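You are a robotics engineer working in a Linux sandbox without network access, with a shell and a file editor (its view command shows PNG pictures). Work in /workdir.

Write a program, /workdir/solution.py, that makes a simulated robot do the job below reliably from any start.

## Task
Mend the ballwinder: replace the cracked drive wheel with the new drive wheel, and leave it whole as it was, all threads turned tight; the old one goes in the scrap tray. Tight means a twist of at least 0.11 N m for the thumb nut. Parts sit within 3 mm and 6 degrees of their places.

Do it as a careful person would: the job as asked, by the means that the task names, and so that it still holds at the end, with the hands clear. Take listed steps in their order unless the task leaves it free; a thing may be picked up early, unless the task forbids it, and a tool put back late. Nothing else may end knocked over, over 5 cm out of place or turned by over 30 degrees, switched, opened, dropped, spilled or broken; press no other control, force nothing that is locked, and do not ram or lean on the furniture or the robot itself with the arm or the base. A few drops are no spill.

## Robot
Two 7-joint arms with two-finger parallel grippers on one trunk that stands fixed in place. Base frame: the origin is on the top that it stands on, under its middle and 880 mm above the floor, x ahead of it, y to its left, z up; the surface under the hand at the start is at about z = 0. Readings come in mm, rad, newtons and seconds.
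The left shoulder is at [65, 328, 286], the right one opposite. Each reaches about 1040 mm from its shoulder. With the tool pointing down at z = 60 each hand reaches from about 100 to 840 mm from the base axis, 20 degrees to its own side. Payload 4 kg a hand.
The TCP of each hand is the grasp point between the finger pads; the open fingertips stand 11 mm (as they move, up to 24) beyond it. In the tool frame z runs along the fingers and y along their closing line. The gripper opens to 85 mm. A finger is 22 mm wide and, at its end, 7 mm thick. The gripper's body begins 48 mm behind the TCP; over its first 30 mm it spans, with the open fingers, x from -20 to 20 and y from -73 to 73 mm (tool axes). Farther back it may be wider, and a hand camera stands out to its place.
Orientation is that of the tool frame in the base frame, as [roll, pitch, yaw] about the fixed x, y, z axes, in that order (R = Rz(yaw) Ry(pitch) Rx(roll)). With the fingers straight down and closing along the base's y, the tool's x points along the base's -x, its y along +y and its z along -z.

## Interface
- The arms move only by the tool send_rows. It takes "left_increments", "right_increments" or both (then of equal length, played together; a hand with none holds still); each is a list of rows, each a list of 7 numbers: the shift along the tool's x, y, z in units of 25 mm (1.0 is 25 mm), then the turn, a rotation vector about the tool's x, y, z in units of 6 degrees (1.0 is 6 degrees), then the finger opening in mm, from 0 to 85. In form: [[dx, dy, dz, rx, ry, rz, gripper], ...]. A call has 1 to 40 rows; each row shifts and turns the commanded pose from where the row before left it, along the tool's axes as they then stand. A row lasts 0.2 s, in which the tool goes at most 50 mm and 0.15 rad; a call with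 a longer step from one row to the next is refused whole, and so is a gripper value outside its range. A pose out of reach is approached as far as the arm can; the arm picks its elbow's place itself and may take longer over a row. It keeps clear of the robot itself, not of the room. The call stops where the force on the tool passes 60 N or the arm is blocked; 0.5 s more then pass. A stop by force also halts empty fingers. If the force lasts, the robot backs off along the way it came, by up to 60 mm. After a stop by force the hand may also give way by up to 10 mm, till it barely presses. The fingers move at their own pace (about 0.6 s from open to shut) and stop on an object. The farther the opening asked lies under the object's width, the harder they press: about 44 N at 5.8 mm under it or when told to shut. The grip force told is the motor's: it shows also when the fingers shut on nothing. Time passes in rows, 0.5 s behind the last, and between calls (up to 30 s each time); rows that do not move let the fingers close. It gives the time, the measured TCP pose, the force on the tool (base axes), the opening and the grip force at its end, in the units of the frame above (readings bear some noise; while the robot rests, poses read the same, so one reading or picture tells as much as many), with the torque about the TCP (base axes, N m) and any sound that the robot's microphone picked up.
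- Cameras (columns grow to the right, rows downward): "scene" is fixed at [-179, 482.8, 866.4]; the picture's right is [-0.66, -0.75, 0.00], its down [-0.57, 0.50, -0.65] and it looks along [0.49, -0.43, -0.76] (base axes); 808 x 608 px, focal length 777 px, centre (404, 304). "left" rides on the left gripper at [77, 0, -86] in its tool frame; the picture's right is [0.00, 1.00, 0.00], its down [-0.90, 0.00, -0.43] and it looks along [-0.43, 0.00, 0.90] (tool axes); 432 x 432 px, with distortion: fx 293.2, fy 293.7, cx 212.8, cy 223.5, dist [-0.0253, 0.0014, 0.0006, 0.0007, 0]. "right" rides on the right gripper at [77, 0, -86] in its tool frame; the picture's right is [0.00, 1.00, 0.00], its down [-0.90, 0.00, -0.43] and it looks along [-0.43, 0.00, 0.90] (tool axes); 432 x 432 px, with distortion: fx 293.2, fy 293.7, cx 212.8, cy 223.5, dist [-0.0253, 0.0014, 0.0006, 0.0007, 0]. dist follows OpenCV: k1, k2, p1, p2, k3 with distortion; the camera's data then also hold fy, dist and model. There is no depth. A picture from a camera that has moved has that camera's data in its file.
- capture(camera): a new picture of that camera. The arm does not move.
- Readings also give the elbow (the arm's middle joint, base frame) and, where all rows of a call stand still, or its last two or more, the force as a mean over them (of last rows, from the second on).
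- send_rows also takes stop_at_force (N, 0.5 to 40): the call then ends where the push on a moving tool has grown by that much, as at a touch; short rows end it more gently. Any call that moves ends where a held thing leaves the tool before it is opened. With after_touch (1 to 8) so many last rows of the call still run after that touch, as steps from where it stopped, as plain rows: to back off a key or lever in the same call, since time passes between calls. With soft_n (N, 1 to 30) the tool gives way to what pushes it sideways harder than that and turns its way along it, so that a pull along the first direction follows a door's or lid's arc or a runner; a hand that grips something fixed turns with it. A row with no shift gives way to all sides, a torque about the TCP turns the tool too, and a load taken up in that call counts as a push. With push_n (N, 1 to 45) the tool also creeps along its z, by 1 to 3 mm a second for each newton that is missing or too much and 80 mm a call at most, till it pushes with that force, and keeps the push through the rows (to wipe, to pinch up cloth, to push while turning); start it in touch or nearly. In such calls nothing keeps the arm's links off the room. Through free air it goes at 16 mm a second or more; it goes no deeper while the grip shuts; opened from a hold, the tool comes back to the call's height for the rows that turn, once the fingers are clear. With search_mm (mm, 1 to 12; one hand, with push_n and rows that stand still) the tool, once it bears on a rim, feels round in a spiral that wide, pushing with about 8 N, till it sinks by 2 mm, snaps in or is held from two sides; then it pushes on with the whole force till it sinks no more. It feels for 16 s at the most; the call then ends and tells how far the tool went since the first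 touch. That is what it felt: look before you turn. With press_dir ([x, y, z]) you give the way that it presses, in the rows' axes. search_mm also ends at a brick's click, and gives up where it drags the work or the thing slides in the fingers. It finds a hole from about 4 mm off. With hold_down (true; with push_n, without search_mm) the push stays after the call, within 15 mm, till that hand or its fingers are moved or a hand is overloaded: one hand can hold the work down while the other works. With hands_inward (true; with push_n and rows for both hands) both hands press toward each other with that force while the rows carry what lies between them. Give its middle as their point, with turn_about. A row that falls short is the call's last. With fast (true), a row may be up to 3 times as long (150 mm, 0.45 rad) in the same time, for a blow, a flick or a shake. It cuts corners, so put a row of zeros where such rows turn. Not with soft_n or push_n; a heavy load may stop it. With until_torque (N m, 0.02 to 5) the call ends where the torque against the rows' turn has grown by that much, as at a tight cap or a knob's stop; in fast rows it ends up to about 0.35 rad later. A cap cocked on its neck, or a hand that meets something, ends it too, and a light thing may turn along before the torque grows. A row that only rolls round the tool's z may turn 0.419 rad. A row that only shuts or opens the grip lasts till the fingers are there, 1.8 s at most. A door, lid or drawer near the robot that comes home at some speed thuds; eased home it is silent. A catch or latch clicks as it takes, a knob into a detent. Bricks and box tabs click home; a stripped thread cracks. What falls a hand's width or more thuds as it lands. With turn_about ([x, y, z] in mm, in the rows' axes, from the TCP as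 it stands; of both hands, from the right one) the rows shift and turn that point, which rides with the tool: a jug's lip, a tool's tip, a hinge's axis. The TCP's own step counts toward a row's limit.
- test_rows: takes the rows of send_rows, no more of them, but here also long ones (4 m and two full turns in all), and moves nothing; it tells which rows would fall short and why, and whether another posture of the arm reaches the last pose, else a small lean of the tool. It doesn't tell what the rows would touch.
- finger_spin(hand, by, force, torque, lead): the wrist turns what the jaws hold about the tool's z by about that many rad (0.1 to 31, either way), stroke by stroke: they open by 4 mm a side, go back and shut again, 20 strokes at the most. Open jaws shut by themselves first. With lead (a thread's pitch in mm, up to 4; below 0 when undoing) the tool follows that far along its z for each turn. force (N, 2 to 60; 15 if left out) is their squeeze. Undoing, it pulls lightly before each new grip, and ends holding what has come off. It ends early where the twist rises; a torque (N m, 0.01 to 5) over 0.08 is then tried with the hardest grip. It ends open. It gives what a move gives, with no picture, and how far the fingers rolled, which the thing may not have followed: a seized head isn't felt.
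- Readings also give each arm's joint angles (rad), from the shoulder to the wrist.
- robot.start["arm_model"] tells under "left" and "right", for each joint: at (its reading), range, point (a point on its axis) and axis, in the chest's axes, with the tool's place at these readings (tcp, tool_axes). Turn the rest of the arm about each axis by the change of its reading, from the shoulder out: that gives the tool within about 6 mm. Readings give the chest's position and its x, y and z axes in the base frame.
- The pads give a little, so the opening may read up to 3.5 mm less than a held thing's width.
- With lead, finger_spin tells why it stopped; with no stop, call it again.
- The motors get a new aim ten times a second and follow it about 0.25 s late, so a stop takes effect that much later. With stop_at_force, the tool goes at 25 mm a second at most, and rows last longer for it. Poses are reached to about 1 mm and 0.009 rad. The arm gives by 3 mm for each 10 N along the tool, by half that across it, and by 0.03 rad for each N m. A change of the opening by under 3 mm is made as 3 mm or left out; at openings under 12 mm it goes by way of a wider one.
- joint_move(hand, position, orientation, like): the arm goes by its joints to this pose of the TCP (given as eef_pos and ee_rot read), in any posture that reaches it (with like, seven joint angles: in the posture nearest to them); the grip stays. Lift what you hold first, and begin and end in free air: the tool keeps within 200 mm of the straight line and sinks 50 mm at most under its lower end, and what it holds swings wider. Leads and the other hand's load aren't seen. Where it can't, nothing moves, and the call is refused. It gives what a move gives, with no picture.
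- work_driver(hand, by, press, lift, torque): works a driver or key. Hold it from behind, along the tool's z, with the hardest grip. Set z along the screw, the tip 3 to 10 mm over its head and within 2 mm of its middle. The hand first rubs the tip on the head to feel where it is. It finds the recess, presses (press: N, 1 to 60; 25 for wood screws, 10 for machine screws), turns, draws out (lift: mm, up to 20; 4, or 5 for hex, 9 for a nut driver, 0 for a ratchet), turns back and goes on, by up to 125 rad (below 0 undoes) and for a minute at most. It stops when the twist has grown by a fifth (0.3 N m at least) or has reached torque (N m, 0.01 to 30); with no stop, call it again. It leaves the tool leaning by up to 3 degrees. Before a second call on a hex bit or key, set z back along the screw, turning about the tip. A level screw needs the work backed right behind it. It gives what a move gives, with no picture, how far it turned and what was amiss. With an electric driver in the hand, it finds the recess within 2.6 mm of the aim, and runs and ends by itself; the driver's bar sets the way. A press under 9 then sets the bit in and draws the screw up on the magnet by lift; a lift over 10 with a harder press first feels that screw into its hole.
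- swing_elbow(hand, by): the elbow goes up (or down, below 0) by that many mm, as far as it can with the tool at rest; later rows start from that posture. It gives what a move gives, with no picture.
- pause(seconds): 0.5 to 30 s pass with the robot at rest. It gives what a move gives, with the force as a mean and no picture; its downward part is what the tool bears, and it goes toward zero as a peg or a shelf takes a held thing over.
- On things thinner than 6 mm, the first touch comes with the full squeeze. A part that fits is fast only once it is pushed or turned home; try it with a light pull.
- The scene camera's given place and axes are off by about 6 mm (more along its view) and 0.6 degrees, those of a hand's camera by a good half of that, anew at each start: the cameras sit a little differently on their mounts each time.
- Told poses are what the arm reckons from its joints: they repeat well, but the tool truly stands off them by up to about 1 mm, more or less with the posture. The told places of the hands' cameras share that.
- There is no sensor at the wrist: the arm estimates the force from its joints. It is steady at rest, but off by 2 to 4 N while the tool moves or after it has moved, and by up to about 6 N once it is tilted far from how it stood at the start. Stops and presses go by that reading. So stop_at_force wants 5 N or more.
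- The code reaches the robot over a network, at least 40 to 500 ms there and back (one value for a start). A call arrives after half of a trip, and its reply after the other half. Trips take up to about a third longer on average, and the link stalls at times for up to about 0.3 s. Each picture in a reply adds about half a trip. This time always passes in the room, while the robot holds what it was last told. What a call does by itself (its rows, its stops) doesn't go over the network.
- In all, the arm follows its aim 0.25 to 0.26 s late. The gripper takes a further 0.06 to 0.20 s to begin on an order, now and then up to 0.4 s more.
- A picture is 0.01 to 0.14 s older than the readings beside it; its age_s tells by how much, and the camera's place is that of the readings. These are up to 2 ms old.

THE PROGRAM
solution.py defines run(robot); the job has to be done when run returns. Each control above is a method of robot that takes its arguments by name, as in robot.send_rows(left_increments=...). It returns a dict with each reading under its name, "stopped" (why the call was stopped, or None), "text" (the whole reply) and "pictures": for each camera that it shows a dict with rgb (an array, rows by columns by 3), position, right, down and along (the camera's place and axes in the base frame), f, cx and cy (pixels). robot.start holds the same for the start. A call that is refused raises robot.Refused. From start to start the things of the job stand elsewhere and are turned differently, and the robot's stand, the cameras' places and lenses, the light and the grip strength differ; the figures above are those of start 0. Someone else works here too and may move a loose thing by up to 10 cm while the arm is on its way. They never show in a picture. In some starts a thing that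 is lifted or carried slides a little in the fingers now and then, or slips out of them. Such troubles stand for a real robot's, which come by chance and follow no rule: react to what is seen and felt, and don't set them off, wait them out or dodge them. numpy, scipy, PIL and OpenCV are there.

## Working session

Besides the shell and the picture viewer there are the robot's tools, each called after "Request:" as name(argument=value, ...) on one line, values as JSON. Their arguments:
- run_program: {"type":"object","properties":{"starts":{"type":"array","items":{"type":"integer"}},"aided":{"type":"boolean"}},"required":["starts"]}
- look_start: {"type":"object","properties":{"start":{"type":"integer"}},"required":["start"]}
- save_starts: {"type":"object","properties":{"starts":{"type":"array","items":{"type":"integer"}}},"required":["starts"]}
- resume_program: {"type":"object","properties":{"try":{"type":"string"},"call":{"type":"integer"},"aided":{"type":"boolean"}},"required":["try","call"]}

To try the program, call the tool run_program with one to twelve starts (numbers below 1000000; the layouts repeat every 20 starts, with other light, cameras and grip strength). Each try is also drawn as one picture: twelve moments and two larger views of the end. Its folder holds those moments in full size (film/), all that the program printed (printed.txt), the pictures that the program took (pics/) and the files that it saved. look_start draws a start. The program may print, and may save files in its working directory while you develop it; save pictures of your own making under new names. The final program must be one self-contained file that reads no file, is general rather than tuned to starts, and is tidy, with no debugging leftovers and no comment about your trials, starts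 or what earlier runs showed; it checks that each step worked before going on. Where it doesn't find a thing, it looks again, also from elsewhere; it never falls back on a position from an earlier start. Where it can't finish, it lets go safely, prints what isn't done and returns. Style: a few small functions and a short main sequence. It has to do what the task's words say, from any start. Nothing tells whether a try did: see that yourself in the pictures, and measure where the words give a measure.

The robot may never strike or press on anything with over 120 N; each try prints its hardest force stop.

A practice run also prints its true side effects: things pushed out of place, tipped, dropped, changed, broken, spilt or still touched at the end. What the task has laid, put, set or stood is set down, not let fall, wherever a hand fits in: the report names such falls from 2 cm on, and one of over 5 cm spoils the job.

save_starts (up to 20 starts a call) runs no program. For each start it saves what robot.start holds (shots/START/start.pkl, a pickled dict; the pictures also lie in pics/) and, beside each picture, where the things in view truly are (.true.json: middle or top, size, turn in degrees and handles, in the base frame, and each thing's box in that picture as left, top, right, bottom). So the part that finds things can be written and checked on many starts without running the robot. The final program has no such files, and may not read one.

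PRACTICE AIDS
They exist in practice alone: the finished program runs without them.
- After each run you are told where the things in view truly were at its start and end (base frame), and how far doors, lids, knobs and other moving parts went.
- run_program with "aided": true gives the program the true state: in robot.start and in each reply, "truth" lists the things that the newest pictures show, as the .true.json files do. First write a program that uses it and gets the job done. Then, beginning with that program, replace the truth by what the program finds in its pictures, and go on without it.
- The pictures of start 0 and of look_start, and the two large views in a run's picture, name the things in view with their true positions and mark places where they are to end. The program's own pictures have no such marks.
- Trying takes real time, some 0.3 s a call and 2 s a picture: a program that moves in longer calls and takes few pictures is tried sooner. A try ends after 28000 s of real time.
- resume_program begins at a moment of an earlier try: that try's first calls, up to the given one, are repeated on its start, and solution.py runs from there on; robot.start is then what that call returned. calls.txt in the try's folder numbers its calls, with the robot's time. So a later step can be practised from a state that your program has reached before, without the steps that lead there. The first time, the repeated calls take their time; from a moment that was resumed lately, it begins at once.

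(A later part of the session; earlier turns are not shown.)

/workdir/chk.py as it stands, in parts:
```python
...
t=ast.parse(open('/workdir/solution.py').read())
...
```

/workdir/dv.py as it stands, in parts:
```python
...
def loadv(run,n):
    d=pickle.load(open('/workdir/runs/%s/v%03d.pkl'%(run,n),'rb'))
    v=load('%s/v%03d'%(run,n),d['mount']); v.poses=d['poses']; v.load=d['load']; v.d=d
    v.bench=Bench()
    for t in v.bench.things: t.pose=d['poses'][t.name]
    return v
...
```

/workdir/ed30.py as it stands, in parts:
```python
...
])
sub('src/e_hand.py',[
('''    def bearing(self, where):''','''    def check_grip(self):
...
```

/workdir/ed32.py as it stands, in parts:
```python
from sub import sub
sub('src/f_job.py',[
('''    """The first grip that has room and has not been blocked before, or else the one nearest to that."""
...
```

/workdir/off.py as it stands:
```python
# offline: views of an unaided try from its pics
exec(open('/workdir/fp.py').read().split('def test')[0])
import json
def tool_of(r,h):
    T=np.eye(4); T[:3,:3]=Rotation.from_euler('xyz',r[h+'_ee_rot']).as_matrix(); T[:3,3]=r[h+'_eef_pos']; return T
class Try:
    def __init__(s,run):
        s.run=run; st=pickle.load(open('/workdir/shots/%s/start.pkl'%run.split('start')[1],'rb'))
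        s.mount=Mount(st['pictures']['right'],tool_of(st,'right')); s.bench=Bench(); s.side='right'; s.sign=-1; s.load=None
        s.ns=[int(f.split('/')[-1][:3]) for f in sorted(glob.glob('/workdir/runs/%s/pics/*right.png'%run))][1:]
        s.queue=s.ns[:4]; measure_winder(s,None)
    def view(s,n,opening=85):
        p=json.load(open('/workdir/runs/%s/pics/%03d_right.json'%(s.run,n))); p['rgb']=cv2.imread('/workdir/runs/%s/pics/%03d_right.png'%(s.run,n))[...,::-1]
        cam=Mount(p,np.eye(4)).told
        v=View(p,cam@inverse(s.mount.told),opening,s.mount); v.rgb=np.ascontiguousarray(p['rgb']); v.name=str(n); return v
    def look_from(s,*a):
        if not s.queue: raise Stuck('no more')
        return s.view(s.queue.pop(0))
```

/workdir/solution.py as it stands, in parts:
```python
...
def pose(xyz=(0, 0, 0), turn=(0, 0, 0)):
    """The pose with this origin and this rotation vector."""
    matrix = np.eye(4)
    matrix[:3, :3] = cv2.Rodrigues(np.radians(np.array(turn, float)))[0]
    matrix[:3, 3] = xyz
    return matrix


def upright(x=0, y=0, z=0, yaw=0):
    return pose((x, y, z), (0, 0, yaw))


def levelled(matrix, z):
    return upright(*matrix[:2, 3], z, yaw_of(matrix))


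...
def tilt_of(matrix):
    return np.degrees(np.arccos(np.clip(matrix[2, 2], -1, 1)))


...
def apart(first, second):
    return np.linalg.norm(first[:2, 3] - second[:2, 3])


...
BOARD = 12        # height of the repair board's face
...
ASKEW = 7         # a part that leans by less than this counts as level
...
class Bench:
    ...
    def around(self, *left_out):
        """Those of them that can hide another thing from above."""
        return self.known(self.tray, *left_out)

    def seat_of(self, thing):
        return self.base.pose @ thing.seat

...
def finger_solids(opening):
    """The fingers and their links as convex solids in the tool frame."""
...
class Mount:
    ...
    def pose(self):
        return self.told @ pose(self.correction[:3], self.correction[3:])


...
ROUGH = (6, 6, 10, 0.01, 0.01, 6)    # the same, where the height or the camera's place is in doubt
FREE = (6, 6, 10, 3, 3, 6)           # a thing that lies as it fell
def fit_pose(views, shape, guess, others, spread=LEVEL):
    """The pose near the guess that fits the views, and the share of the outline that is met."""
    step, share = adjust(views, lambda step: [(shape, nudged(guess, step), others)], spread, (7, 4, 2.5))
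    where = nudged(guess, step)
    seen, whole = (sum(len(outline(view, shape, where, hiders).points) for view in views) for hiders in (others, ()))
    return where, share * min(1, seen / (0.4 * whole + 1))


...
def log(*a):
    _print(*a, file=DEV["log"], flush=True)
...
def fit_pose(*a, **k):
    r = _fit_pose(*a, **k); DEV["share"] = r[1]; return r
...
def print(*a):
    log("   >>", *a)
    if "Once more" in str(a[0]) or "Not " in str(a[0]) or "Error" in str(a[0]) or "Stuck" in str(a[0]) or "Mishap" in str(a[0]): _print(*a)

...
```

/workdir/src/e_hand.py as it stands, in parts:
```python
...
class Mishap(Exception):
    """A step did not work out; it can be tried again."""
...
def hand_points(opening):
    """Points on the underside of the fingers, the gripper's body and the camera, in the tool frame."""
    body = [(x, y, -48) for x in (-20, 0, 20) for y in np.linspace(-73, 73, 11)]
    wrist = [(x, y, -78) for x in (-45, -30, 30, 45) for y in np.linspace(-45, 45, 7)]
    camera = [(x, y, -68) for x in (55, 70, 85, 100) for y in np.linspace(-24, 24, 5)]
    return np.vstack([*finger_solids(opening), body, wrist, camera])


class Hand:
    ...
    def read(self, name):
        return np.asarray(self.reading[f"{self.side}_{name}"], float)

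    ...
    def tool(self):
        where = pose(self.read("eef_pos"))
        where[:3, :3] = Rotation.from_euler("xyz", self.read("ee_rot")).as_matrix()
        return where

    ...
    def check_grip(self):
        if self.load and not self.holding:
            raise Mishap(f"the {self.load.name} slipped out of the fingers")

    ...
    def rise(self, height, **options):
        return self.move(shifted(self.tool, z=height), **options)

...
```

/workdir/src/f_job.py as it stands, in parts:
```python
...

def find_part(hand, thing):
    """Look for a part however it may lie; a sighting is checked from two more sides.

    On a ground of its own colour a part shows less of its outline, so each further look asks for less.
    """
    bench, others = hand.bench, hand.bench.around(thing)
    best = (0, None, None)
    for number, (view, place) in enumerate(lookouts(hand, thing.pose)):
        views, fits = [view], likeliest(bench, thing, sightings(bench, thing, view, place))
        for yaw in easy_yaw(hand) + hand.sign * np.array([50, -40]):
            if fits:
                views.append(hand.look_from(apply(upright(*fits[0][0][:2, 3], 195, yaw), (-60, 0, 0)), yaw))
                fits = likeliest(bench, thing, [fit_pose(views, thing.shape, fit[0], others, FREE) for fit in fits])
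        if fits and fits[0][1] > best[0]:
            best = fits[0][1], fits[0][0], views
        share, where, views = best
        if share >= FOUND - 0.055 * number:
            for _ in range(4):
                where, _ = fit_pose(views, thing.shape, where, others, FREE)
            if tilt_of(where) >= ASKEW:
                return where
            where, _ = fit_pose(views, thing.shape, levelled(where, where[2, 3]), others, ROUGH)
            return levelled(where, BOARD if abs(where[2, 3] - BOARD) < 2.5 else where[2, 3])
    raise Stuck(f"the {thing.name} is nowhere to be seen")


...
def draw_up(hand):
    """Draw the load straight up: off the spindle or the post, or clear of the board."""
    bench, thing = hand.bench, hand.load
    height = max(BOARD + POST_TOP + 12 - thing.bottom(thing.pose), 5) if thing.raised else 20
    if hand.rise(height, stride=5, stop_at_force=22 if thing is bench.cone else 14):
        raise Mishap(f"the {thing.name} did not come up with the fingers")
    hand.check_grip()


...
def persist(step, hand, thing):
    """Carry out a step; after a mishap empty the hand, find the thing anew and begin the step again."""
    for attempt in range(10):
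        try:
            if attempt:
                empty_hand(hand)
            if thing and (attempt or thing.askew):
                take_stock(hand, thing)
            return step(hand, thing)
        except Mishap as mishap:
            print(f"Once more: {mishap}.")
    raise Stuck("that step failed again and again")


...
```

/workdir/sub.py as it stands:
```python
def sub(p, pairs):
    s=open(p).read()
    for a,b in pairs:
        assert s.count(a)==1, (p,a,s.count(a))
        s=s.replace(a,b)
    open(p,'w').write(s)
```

View /workdir/my/m1.png

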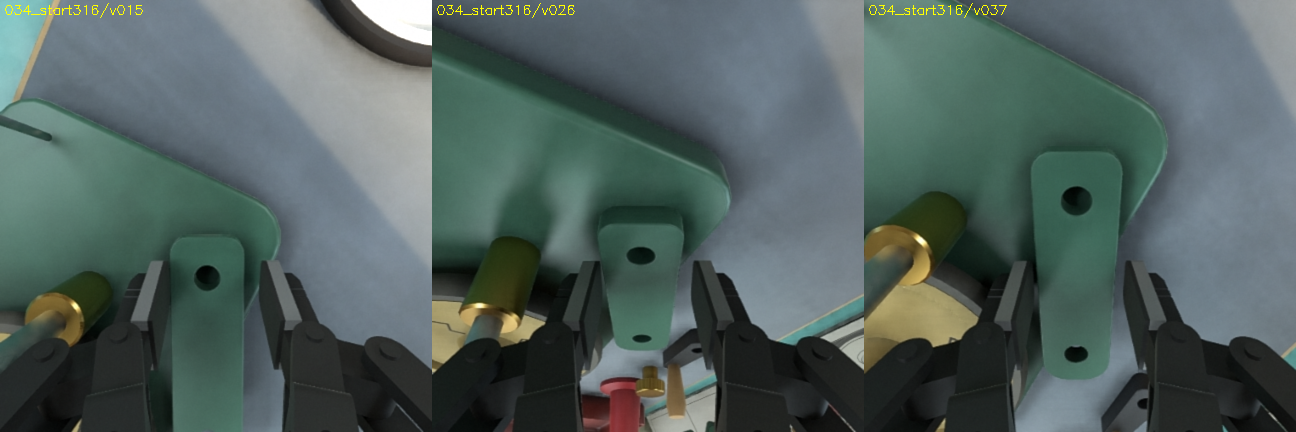

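```bash
cd /workdir && cat > ed33.py <<'E'
from sub import sub
sub('src/e_hand.py',[
('''    body = [(x, y, -48)''','''    fingers = [solid * (share, 1, 1) for solid in finger_solids(opening) for share in (1, 0.5, 0)]
    body = [(x, y, -48)'''),
('[*finger_solids(opening), body,','[*fingers, body,'),
])
sub('src/f_job.py',[
('''def find_part(hand, thing):''','''def pin_down(bench, thing, views, where):
    """The exact pose of a sighted part. A fallen bridge, whose ends differ a little, is tried both ways round."""
    others, fits = bench.around(thing), [(where, 0)]
    if thing is bench.bridge and apart(where, bench.seat_of(thing)) > 6:
        fits.append((where @ upright(yaw=180), 0))
    for _ in range(4):
        fits = [fit_pose(views, thing.shape, where, others, FREE) for where, _ in fits]
    where, _ = fits[-1] if fits[-1][1] > fits[0][1] + 0.02 else fits[0]
    if tilt_of(where) >= ASKEW:
        return where
    where, _ = fit_pose(views, thing.shape, levelled(where, where[2, 3]), others, ROUGH)
    return levelled(where, BOARD if abs(where[2, 3] - BOARD) < 2.5 else where[2, 3])


def find_part(hand, thing):'''),
('''            for _ in range(4):
                where, _ = fit_pose(views, thing.shape, where, others, FREE)
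            if tilt_of(where) >= ASKEW:
                return where
            where, _ = fit_pose(views, thing.shape, levelled(where, where[2, 3]), others, ROUGH)
            return levelled(where, BOARD if abs(where[2, 3] - BOARD) < 2.5 else where[2, 3])
''','''            return pin_down(bench, thing, views, where)
'''),
('''    if hand.rise(height, stride=5, stop_at_force=22 if thing is bench.cone else 14):
        raise Mishap(f"the {thing.name} did not come up with the fingers")
    hand.check_grip()
''','''    stopped = hand.rise(height, stride=5, stop_at_force=22 if thing is bench.cone else 14)
    hand.check_grip()
    if stopped:
        raise Mishap(f"the {thing.name} did not come up with the fingers")
'''),
('for attempt in range(10):','for attempt in range(12):'),
])
E
python3 ed33.py && ./build.sh final && python3 chk.py && awk 'length>118' solution.py; python3 o4.py | cut -c1-250
cat > o6.py <<'E'
exec(open('off.py').read())
import re
d=[]
for f in sorted(glob.glob('runs/0[23]2_*/log.txt')+glob.glob('runs/020_*/log.txt')):
    ns=[int(m) for m in re.findall(r'v(\d+) glimpse bridge',open(f).read())]; run=f.split('/')[1]
    for n in ns:
        v=loadv(run,n); b=v.bench; t=b.bridge
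        if t.pose[2,3]>20 or v.tool[2,3]<70: continue
        s=[fit_pose([v],t.shape,fit_pose([v],t.shape,t.pose@upright(yaw=a),b.around(t),FREE)[0],b.around(t),FREE)[1] for a in (0,180)]; d.append(s[0]-s[1])
print(np.sort(np.round(d,2)))
E
python3 o6.py
```

```text
1255 solution.py
undefined set()
unused ['run', '__init__', '__init__', '__init__', '__init__', '__init__']
(254, 30) | thumb nut [ 0.  0. 11.] [ -83. -145.] 0.02s | crank [23.  0.  3.] [   0. -145.] 0.02s | cone [-0.  0. 42.] [-148. -145.] 0.02s | bridge [0. 0. 2.] [  90. -145.] 0.01s | [0. 0. 2.] -0 | [ 0.  0. 42.] -0 | [23.  0.  3.] -0 | [ 0.  0. 11.] -
(254, -70) | thumb nut [ 0.  0. 11.] [ -83. -145.] 0.02s | crank [23.  0.  3.] [   0. -145.] 0.02s | cone [ 0.  0. 42.] [-148. -145.] 0.02s | bridge [0. 0. 2.] [  90. -145.] 0.02s | [0. 0. 2.] -0 | [ 0.  0. 42.] -0 | [23.  0.  3.] -0 | [ 0.  0. 11.] 
(204, 130) | thumb nut [-0.  0. 11.] [ -83. -145.] 0.02s | crank [23.  0.  3.] [   0. -145.] 0.02s | cone [-0.  0. 42.] [-148. -145.] 0.02s | bridge [0. 0. 2.] [  90. -145.] 0.01s | [0. 0. 2.] -0 | [ 0.  0. 42.] -0 | [23.  0.  3.] -0 | [ 0.  0. 11.] 
(254, 80) | thumb nut [ 0.  0. 11.] [ -83. -145.] 0.02s | crank [23. -0.  3.] [   0. -145.] 0.02s | cone [-0.  0. 42.] [-148. -145.] 0.02s | bridge [0. 0. 2.] [  90. -145.] 0.02s | [0. 0. 2.] -0 | [ 0.  0. 42.] -0 | [23.  0.  3.] -0 | [ 0.  0. 11.] -
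(204, -70) | thumb nut [ 0.  0. 11.] [ -83. -145.] 0.02s | crank [23.  0.  3.] [   0. -145.] 0.02s | cone [ 0.  0. 42.] [-148. -145.] 0.02s | bridge [0. 0. 2.] [  90. -145.] 0.01s | [0. 0. 2.] -0 | [ 0.  0. 42.] -0 | [23.  0.  3.] -0 | [ 0.  0. 11.] 
[409.04 -18.52  34.15] 103.01570850626216 ['crank', 'thumb nut']
crank 0.18181818181818182
thumb nut 1.0
[414.09  24.79  37.  ] -57.52087194220091 0.0 12
     [-18.51   0.16   1.72] 7 21 [-49.94] yaw -130 lean -0 ov [-49.94] [-174.39]
     [-20.53   4.71   1.24] 7 21 [-47.4] yaw -130 lean 25 ov [-47.4] [-179.22]
     [-18.51   0.16   1.72] 7 21 [-49.94] yaw -130 lean -0 ov [-49.94] [-174.39]
     [37.2  0.  32. ] 16 30 [13.43] yaw -58 lean -0 ov [13.43] [-87.46]
     [37.2   0.   35.76] 16 30 [13.43] yaw -58 lean 20 ov [13.43] [-62.48]
     [37.2   0.   35.76] 16 30 [13.43] yaw -58 lean -20 ov [16.86] [-96.64]
[317.01 105.14  32.21] 115.41908978250287 [166, 168, 170]
     [20.    0.    5.76] 32 46 [-5.34] yaw -65 lean 20 ov [25.7] [-216.41]
     [0. 0. 2.] 32 39.0 [3.01] yaw -65 lean -0 ov [14.11] [-225.07]
     [0.   0.   5.76] 32 39.0 [3.44] yaw -65 lean 20 ov [14.15] [-204.46]
[-0.02  0.02  0.02  0.02  0.02  0.03  0.03  0.03  0.03  0.04  0.04  0.04  0.04  0.04  0.04  0.04  0.04  0.04  0.05  0.05  0.05  0.05  0.05  0.05  0.05  0.05  0.05  0.05
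  0.05  0.05  0.06  0.06  0.06  0.06  0.06  0.06  0.06  0.06  0.06  0.07  0.07  0.07  0.07  0.07  0.07  0.07  0.08  0.09  0.09  0.1   0.1   0.11  0.11  0.11]
```

```bash
cd /workdir && ls && cat build.sh && wc -l solution.py src/*
```

```text
G.pkl
G1.pkl
M.pkl
M1.pkl
M2.pkl
__pycache__
alt.py
build.sh
chk.py
dv.py
ed30.py
ed31.py
ed32.py
ed33.py
ex1.py
ex2.py
ex3.py
ex4.py
ex5.py
ex6.py
ex7.py
ex8.py
fp.py
fp2.py
fp3.py
fp4.py
fp5.py
geo.py
geo2.py
geo3.py
geo4.py
gp.py
lg.sh
lib0.py
locked_021.py
locked_029.py
m316.png
m317a.png
m317b.png
m317c.png
mc1.py
mont.py
my
o1.py
o2.py
o3.py
o4.py
o5.py
o6.py
off.py
pics
pm.py
res.py
res2.py
runs
sf.py
shots
sl.py
solution.py
src
src_018
src_022
src_025
src_029
st.py
start0
sub.py
summ.py
sw.py
t1.py
t2.py
t3.py
t4.py
t5.py
t6.py
#!/bin/bash
cd /workdir
if [ "$1" = final ]; then cat src/[a-f]_*.py > solution.py
elif [ "$1" = drop ]; then cat src/[a-f]_*.py src/y_drop.py src/z_dev.py > solution.py
else cat src/[a-f]_*.py src/z_dev.py > solution.py; fi
python3 -m py_compile solution.py && wc -l solution.py
  1255 solution.py
    83 src/a_head.py
   173 src/b_shapes.py
   183 src/c_vision.py
    61 src/d_find.py
   158 src/e_hand.py
   597 src/f_job.py
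    33 src/y_drop.py
    88 src/z_dev.py
  2631 total
```

```bash
cd /workdir && sed -n 1,420p solution.py
```

```text
"""Mend the ballwinder: strip it, scrap the cracked wheel, fit the new one, build it up again.

Lengths are in mm and angles in degrees. A pose is a 4 x 4 matrix. A part's own frame has its
origin at the foot of the bore that goes over the spindle or the post, and its z along that bore.
"""
import copy
from collections import namedtuple
from contextlib import suppress

import cv2
import numpy as np
from scipy.spatial.transform import Rotation


# ---------------------------------------------------------------- poses

def pose(xyz=(0, 0, 0), turn=(0, 0, 0)):
    """The pose with this origin and this rotation vector."""
    matrix = np.eye(4)
    matrix[:3, :3] = cv2.Rodrigues(np.radians(np.array(turn, float)))[0]
    matrix[:3, 3] = xyz
    return matrix


def upright(x=0, y=0, z=0, yaw=0):
    return pose((x, y, z), (0, 0, yaw))


def levelled(matrix, z):
    return upright(*matrix[:2, 3], z, yaw_of(matrix))


def nudged(matrix, step):
    """The pose shifted by step[:3] and turned by step[3:] about its origin, in the outer axes."""
    result = matrix.copy()
    result[:3, :3] = pose(turn=step[3:])[:3, :3] @ matrix[:3, :3]
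    result[:3, 3] += step[:3]
    return result


def shifted(matrix, x=0, y=0, z=0):
    return pose((x, y, z)) @ matrix


def inverse(matrix):
    return np.linalg.inv(matrix)


def apply(matrix, points):
    return np.asarray(points, float) @ matrix[:3, :3].T + matrix[:3, 3]


def yaw_of(matrix):
    return np.degrees(np.arctan2(matrix[1, 0], matrix[0, 0]))


def tilt_of(matrix):
    return np.degrees(np.arccos(np.clip(matrix[2, 2], -1, 1)))


def turn_between(first, second):
    """The rotation vector, in the first pose's axes, that leads to the second."""
    return Rotation.from_matrix(first[:3, :3].T @ second[:3, :3]).as_rotvec(degrees=True)


def apart(first, second):
    return np.linalg.norm(first[:2, 3] - second[:2, 3])


def wrapped(angle):
    return (angle + 180) % 360 - 180


def pointing_down(xyz, yaw, tilt=0):
    """A tool pose with the fingers down; the camera stands on the side opposite to yaw."""
    return upright(*xyz, yaw) @ pose(turn=(0, 180 + tilt, 0))


def lean_of(tool):
    """That tilt of a tool pose; below 0 it takes the camera down."""
    return np.degrees(np.arctan2(tool[2, 0], -tool[2, 2]))


# ---------------------------------------------------------------- shapes

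Piece = namedtuple("Piece", "points shade")  # a convex solid, and the shade that it stands out in


def lathe(*profile, x=0, y=0):
    """Points round an upright axis, from (radius, height) pairs."""
    rings = []
    for radius, z in profile:
        angle = np.linspace(0, 2 * np.pi, 64 if radius > 20 else 32, endpoint=False)
        rings.append(np.c_[x + radius * np.cos(angle), y + radius * np.sin(angle), 0 * angle + z])
    return np.vstack(rings)


def slab(first, last, z0, z1):
    """Points round a plate along x. Each end is given as (x, half width, radius of its corners)."""
    points = np.vstack([lathe((corner, 0), x=x + inward * corner, y=side * (half - corner))
                        for (x, half, corner), inward in ((first, 1), (last, -1)) for side in (-1, 1)])
    rim = points[cv2.convexHull(points[:, :2].astype(np.float32), returnPoints=False).ravel(), :2]
    return np.vstack([np.c_[rim, np.full(len(rim), z)] for z in (z0, z1)])


BOARD = 12        # height of the repair board's face
TRAY_FLOOR = 4    # above the board
POST = 77         # from the spindle to the cone's post
POST_TOP = 88     # height of both above the board
PITCH = 1.0       # of the spindle's thread
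MARGIN = 228      # from the spindle to the foot of the leaflet, which leans back behind the board
FINGERTIP = 23.5  # how far the closed fingers reach beyond the TCP
ASKEW = 7         # a part that leans by less than this counts as level


class Thing:
    """A thing of the job: its shape, how it is gripped, its seat on the base, and where it is now."""

    def __init__(self, name, shape, repeat=0, seat=None, berth=None, width=0, pinch=None,
                 spares=(), falls=(), necks=()):
        self.name, self.shape, self.seat, self.width = name, shape, seat, width
        self.body = np.vstack([piece.points for piece in shape if piece.shade != "hole"])
        self.repeat = repeat  # the turn after which it looks the same; 0 for a round thing
        self.berth = berth    # where it is best laid aside, in the board's frame
        self.pinch = pinch    # where the fingertips go, in its own frame
        self.spares = spares  # other such places, each with its width, for where there is no room
        self.falls = falls    # the turns by which it can topple
        self.necks = necks    # its grips then: place, fingertips above it, 0 across its axis or 90 along it, width
        self.pose = None

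    @property
    def askew(self):
        return self.pose is not None and tilt_of(self.pose) >= ASKEW

    @property
    def toppled(self):
        return tilt_of(self.pose) > 45

    @property
    def heading(self):
        """The direction in which the top of a toppled thing points."""
        return np.degrees(np.arctan2(self.pose[1, 2], self.pose[0, 2]))

    @property
    def raised(self):
        """Is it up on something, rather than on the board or on the tray's floor?"""
        return self.bottom(self.pose) > BOARD + TRAY_FLOOR + 2

    @property
    def clearance(self):
        """How far the hand rises from its grip to be clear of the thing and to have a good view of it."""
        return max(55, self.body[:, 2].max() - self.pinch[2] + 15)

    def bottom(self, where):
        return apply(where, self.body)[:, 2].min()


def wheel(name):
    return Thing(name, [Piece(lathe((59.1, 11.9)), "light"), Piece(lathe((5.3, 26)), "hole"),
                        Piece(lathe((65, 0), (65, 11)), None), Piece(lathe((15, 0), (15, 26)), None)],
                 seat=upright(z=26), pinch=(0, 0, 14.5), width=29.3, berth=upright(280, -60))


class Bench:
    """All the things of the job."""

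    def __init__(self):
        self.base = Thing("base", [
            Piece(slab((-80, 72, 22), (150, 72, 22), 5.5, 18), "green"),
            Piece(lathe((5, 20), (5, 75), (3, POST_TOP)), None),
            Piece(lathe((12, 20), (12, 52), x=POST), None),
            Piece(lathe((5, 52), (5, POST_TOP), x=POST), None),
            Piece(lathe((13, 20), (13, 119), x=130, y=50), None)], repeat=180)
        self.tray = Thing("scrap tray", [
            Piece(np.vstack([slab((-86, 86, 10), (86, 86, 10), 0, 1),
                             slab((-90, 90, 12), (90, 90, 12), 23, 26)]), "red")], repeat=90)
        self.old_wheel, self.new_wheel = wheel("cracked wheel"), wheel("new wheel")
        self.bridge = Thing("bridge", [
            Piece(slab((-56.2, 15.8, 14.5), (56.4, 15.8, 9.5), 0, 10), "green"),
            Piece(lathe((5.3, 10), x=-POST / 2), "hole"), Piece(lathe((5.3, 10), x=POST / 2), "hole")],
            repeat=180, seat=upright(POST / 2, 0, 52), pinch=(0, 0, 2), width=32, berth=upright(90, -145),
            spares=[((x, 0, 2), 32) for x in (20, -20, 38, -38)])
        self.cone = Thing("cone", [
            Piece(lathe((29.3, 1.6), (29.3, 4.3)), "red"),
            Piece(lathe((15.8, 10), (12.6, 84.7), (8.9, 90)), "red")],
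            seat=upright(POST, 0, 62), pinch=(0, 0, 42), width=29.2, berth=upright(-148, -145),
            falls=[(0, 101, 0)], necks=[((0, 0, 42), -8, 0, 30), ((0, 0, 70), -8, 0, 27), ((0, 0, 6), 19, 90, 7)])
        self.crank = Thing("crank", [
            Piece(slab((-12.1, 11.4, 6), (45.6, 8.1, 6.5), 0, 12), "dark"),
            Piece(lathe((5.2, 12), (8.2, 41.7), (6.6, 50), x=37.2), "yellow"),
            Piece(lathe((5.3, 11.7)), "hole")],
            repeat=360, seat=upright(z=62), pinch=(23, 0, 3), width=20.3, berth=upright(0, -145, 0, 180),
            spares=[((37.2, 0, 32), 16)], falls=[(90, 0, 0), (-90, 0, 0), (0, 90, 0)],
            necks=[((37.2, 0, 37), -8, 0, 16), ((6, 0, 6), -8, 90, 12), ((16.7, 0, 4), -8, 0, 57)])
        self.nut = Thing("thumb nut", [
            Piece(lathe((14, 14), (14, 22.9)), "yellow"),
            Piece(lathe((7, 0), (7, 14)), "yellow")],
            seat=upright(z=75), pinch=(0, 0, 11), width=28, berth=upright(-83, -145),
            falls=[(0, 63, 0), (0, 90, 0), (0, 180, 0)],
            necks=[((0, 0, 18.5), -8, 0, 28), ((0, 0, 11.5), -8, 90, 26)])
        self.things = [self.base, self.tray, self.old_wheel, self.new_wheel,
                       self.bridge, self.cone, self.crank, self.nut]
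        self.board = None  # the winder's first pose, which the free places on the board are reckoned from

    def known(self, *left_out):
        """The shapes and poses of the things whose place is known."""
        return [(thing.shape, thing.pose) for thing in self.things
                if thing.pose is not None and thing not in left_out]

    def around(self, *left_out):
        """Those of them that can hide another thing from above."""
        return self.known(self.tray, *left_out)

    def seat_of(self, thing):
        return self.base.pose @ thing.seat

    def on_winder(self, thing):
        if thing.seat is None or thing.pose is None:
            return False
        return apart(thing.pose, self.seat_of(thing)) < 6 and not thing.askew

    def berths(self, thing):
        """The places on the board where a part may be laid, those near its own berth first."""
        steps = sorted(((x, y, 0) for x in range(-300, 301, 15) for y in (0, 25)), key=np.linalg.norm)
        places = [shifted(thing.berth, *step) for step in steps]
        return [self.board @ place for place in places if -150 < place[0, 3] < max(150, thing.berth[0, 3] + 50)]

    def neighbours(self, thing):
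        """The loose parts that lie so near to a part that it may have knocked them."""
        middle = pose(apply(thing.pose, thing.body.mean(axis=0)))
        return [part for part in (self.bridge, self.cone, self.crank, self.nut)
                if part is not thing and not self.on_winder(part) and apart(part.pose, middle) < 110]

    def move_base(self, where):
        """Take a new pose of the base for true, for the parts on it as well."""
        motion = where @ inverse(self.base.pose)
        for thing in [thing for thing in self.things if self.on_winder(thing)] + [self.base]:
            thing.pose = motion @ thing.pose

    def overlap(self, points, margin, *left_out):
        """How far the deepest of the points (sets x points x 3) lies under the tops of the things."""
        cell, corner = 2, np.array([-100, -800])
        tops = np.full((800, 450), BOARD, np.float32)
        solids = [apply(where, piece.points) for shape, where in self.known(*left_out) for piece in shape]
        for solid in sorted(solids, key=lambda solid: solid[:, 2].max()):
            cells = np.round((solid[:, :2] - corner) / cell).astype(np.int32)
            cv2.fillConvexPoly(tops, cv2.convexHull(cells), float(solid[:, 2].max()))
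        tops = cv2.dilate(tops, cv2.getStructuringElement(cv2.MORPH_ELLIPSE, (margin + 1, margin + 1)))
        cells = np.clip(np.round((points[..., :2] - corner) / cell).astype(int), 0, (449, 799))
        return np.max(tops[cells[..., 1], cells[..., 0]] - points[..., 2], axis=-1)

    def trespass(self, points):
        """How far the deepest of the points (sets x points x 3) lies under the slope of the leaflet."""
        return np.max(1.4 * (-apply(inverse(self.board), points)[..., 1] - MARGIN) - points[..., 2], axis=-1)


# ---------------------------------------------------------------- seeing

EDGE_FLOOR = {"red": 0.008, "green": 0.003, "yellow": 0.006, "light": 0.06, "dark": 0.03, "hole": 0.04}
Outline = namedtuple("Outline", "points normals shades")


def finger_solids(opening):
    """The fingers and their links as convex solids in the tool frame."""
    half, tip = opening / 2, np.interp(opening, (30, 50, 70, 85), (FINGERTIP, 22, 17, 11))
    finger = [(11, half - 0.5, tip), (11, half + 8, tip), (11, half - 0.5, tip - 39),
              (10, half + 18, tip - 12), (14, half + 24, tip - 39)]
    link = [(15, half + 3, tip - 36), (15, half + 30, tip - 32), (21, half / 2 + 3, -48), (21, 78, -48)]
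    return [np.array([(front * x, side * y, z) for x, y, z in section for front in (-1, 1)])
            for section in (finger, link) for side in (-1, 1)]


class Mount:
    """Where a hand's camera sits in the tool frame: as told, and a correction in the camera's axes."""

    def __init__(self, picture, tool):
        camera = pose(picture["position"])
        axes = np.column_stack([picture[key] for key in ("right", "down", "along")])
        camera[:3, :3] = Rotation.from_matrix(axes).as_matrix()
        self.told, self.correction = inverse(tool) @ camera, np.zeros(6)

    def pose(self):
        return self.told @ pose(self.correction[:3], self.correction[3:])


class View:
    """One picture of a hand's camera, with the pose of the tool and the opening of its fingers."""

    def __init__(self, picture, tool, opening, mount):
        self.tool, self.opening, self.mount = tool, opening, mount
        self.focal = np.array([picture["f"], picture.get("fy", picture["f"])])
        self.centre = np.array([picture["cx"], picture["cy"]])
        self.distortion = picture.get("dist", np.zeros(5))
        rgb = cv2.GaussianBlur(np.asarray(picture["rgb"], np.float32), (0, 0), 0.7)
        self.size = np.array(rgb.shape[1::-1])
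        red, green, blue = rgb.transpose(2, 0, 1)
        total = red + green + blue + 40
        light = total / cv2.GaussianBlur(total, (0, 0), 8)
        self.shades = {"red": (red - green) / total, "green": (green - np.maximum(red, blue)) / total,
                       "yellow": (np.minimum(red, green) - blue) / total,
                       "light": light, "dark": -light, "hole": -light}
        steps = np.sqrt(np.abs(cv2.Sobel(np.log(cv2.GaussianBlur(rgb, (0, 0), 0.7) + 15), -1, 0, 1)).sum(axis=2))
        self.shades["crease"] = steps - cv2.blur(steps, (1, 13))

    def project(self, points):
        local = apply(inverse(self.tool @ self.mount.pose()), points)
        flat = np.clip(local[..., :2] / np.maximum(local[..., 2:], 1), -2.5, 2.5)
        x, y = flat[..., 0], flat[..., 1]
        k1, k2, p1, p2 = self.distortion[:4]
        r2 = x * x + y * y
        bent = flat * (1 + k1 * r2 + k2 * r2 * r2)[..., None]
        bent[..., 0] += 2 * p1 * x * y + p2 * (r2 + 2 * x * x)
        bent[..., 1] += 2 * p2 * x * y + p1 * (r2 + 2 * y * y)
        return bent * self.focal + self.centre

    def sample(self, shade, pixels):
        flat = pixels.astype(np.float32).reshape(len(pixels), -1, 2)
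        values = cv2.remap(self.shades[shade], flat, None, cv2.INTER_LINEAR, borderMode=cv2.BORDER_REPLICATE)
        return values.reshape(pixels.shape[:-1])

    def clear(self, pixels):
        """Which pixels lie in the picture and beside the gripper."""
        free = np.all((pixels > 4) & (pixels < self.size - (5, 26)), axis=-1)
        for solid in finger_solids(self.opening):
            free &= ~covered(pixels, self.project(apply(self.tool, solid)), 3)
        return free


def hull_of(pixels):
    """A convex outline: the indices of its corners, and the sides and outward normals from them on."""
    order = cv2.convexHull(pixels.astype(np.float32), returnPoints=False).ravel()
    sides = np.roll(pixels[order], -1, axis=0) - pixels[order]
    lengths = np.linalg.norm(sides, axis=1) + 1e-9
    return order, lengths, sides[:, ::-1] * (1, -1) / lengths[:, None]


def covered(pixels, corners, margin):
    order, _, normals = hull_of(corners)
    within = pixels @ normals.T < np.sum(corners[order] * normals, axis=1) + margin
    return within.all(axis=-1) & (len(order) > 2)


def likeness(first, second, shape, hold):
    """How well the creases across a thing in the fingers agree in two pictures: near 0 if it has slid."""
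    pixels = np.mgrid[0:first.size[0]:2, 0:first.size[1]].reshape(2, -1).T
    inside = [covered(pixels, first.project(apply(first.tool @ hold, piece.points)), 2) for piece in shape]
    pixels = pixels[np.any(inside, axis=0)]
    columns, rows = pixels[first.clear(pixels)].T
    return np.corrcoef(first.shades["crease"][rows, columns], second.shades["crease"][rows, columns])[0, 1]


def outline(view, shape, where, others=(), spacing=4):
    """Points on the visible silhouette of a shape (in its frame), with their normals in the picture."""
    solids = [apply(where, piece.points) for piece in shape]
    around = [apply(place, piece.points) for other, place in others for piece in other]
    drawn = [view.project(solid) for solid in solids + around]
    standing = tilt_of(where) <= 45
    points, normals, shades = [], [], []
    for index, piece in enumerate(shape):
        if not piece.shade or (piece.shade == "hole" and not standing):
            continue
        order, lengths, outward = hull_of(drawn[index])
        ends = np.cumsum(lengths)
        stops = np.arange(0, ends[-1], spacing)
        side = np.searchsorted(ends, stops)
        share = (1 - (ends[side] - stops) / lengths[side])[:, None]
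        rim = piece.points[order[side]] * (1 - share) + piece.points[np.roll(order, -1)[side]] * share
        world = apply(where, rim)
        pixels = view.project(world)
        seen = view.clear(pixels)
        for number, solid in enumerate(solids + around):
            own = number < len(shape)
            same_shade = own and shape[number].shade == piece.shade
            up = where[:3, 2] if own and standing else (0, 0, 1)
            if number != index:
                in_front = same_shade | ((solid @ up).max() > world @ up + 3)
                seen &= ~(in_front & covered(pixels, drawn[number], 0 if same_shade else 2))
        points.append(rim[seen])
        normals.append(outward[side][seen])
        shades += [piece.shade] * int(seen.sum())
    return Outline(np.vstack(points), np.vstack(normals), np.array(shades, str))


def edges_near(view, line, where, reach):
    """For each outline point the pixel of the best edge within reach, and a weight (0: no edge)."""
    pixels = view.project(apply(where, line.points))
    steps = np.arange(-reach - 1.5, reach + 1.6, 0.5)
    offsets, weights = np.zeros(len(pixels)), np.zeros(len(pixels))
    for shade in set(line.shades):
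        chosen = line.shades == shade
        normals = line.normals[chosen][:, None]
        across = pixels[chosen][:, None] + steps[:, None] * normals
        profile = np.mean([view.sample(shade, across + k * normals[..., ::-1] * (1, -1))
                           for k in (-1.5, 0, 1.5)], axis=0)
        fall = (profile[:, :-4] - profile[:, 4:]) / 2 / EDGE_FLOOR[shade]
        left, middle, right = fall[:, :-2], fall[:, 1:-1], fall[:, 2:]
        peaks = np.where((middle >= left) & (middle > right) & (middle > 1), middle, 0)
        best = np.argmax(peaks * np.exp(-(steps[3:-3] / reach) ** 2), axis=1)
        row = np.arange(len(best))
        a, b, c = left[row, best], middle[row, best], right[row, best]
        offsets[chosen] = steps[3:-3][best] + 0.25 * (a - c) / np.minimum(a - 2 * b + c, -1e-6)
        weights[chosen] = np.minimum(peaks[row, best] / 3, 1)
    return pixels + np.where(weights > 0, offsets, 0)[:, None] * line.normals, weights


def adjust(views, scene, spread, reaches):
    """Find the values for which scene(values), a list of (shape, pose, hiders), fits the views.

    The values are expected to be 0 within spread. Returns them and the share of the outlines met.
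    """
    spread = np.asarray(spread, float)
    values = np.zeros(len(spread))
    for reach in reaches:
        sights = []
        for number, (shape, where, others) in enumerate(scene(values)):
            for view in views:
                line = outline(view, shape, where, others)
                if len(line.points):
                    sights.append((number, view, line, *edges_near(view, line, where, reach)))
        if sum(len(sight[3]) for sight in sights) < 12:
```

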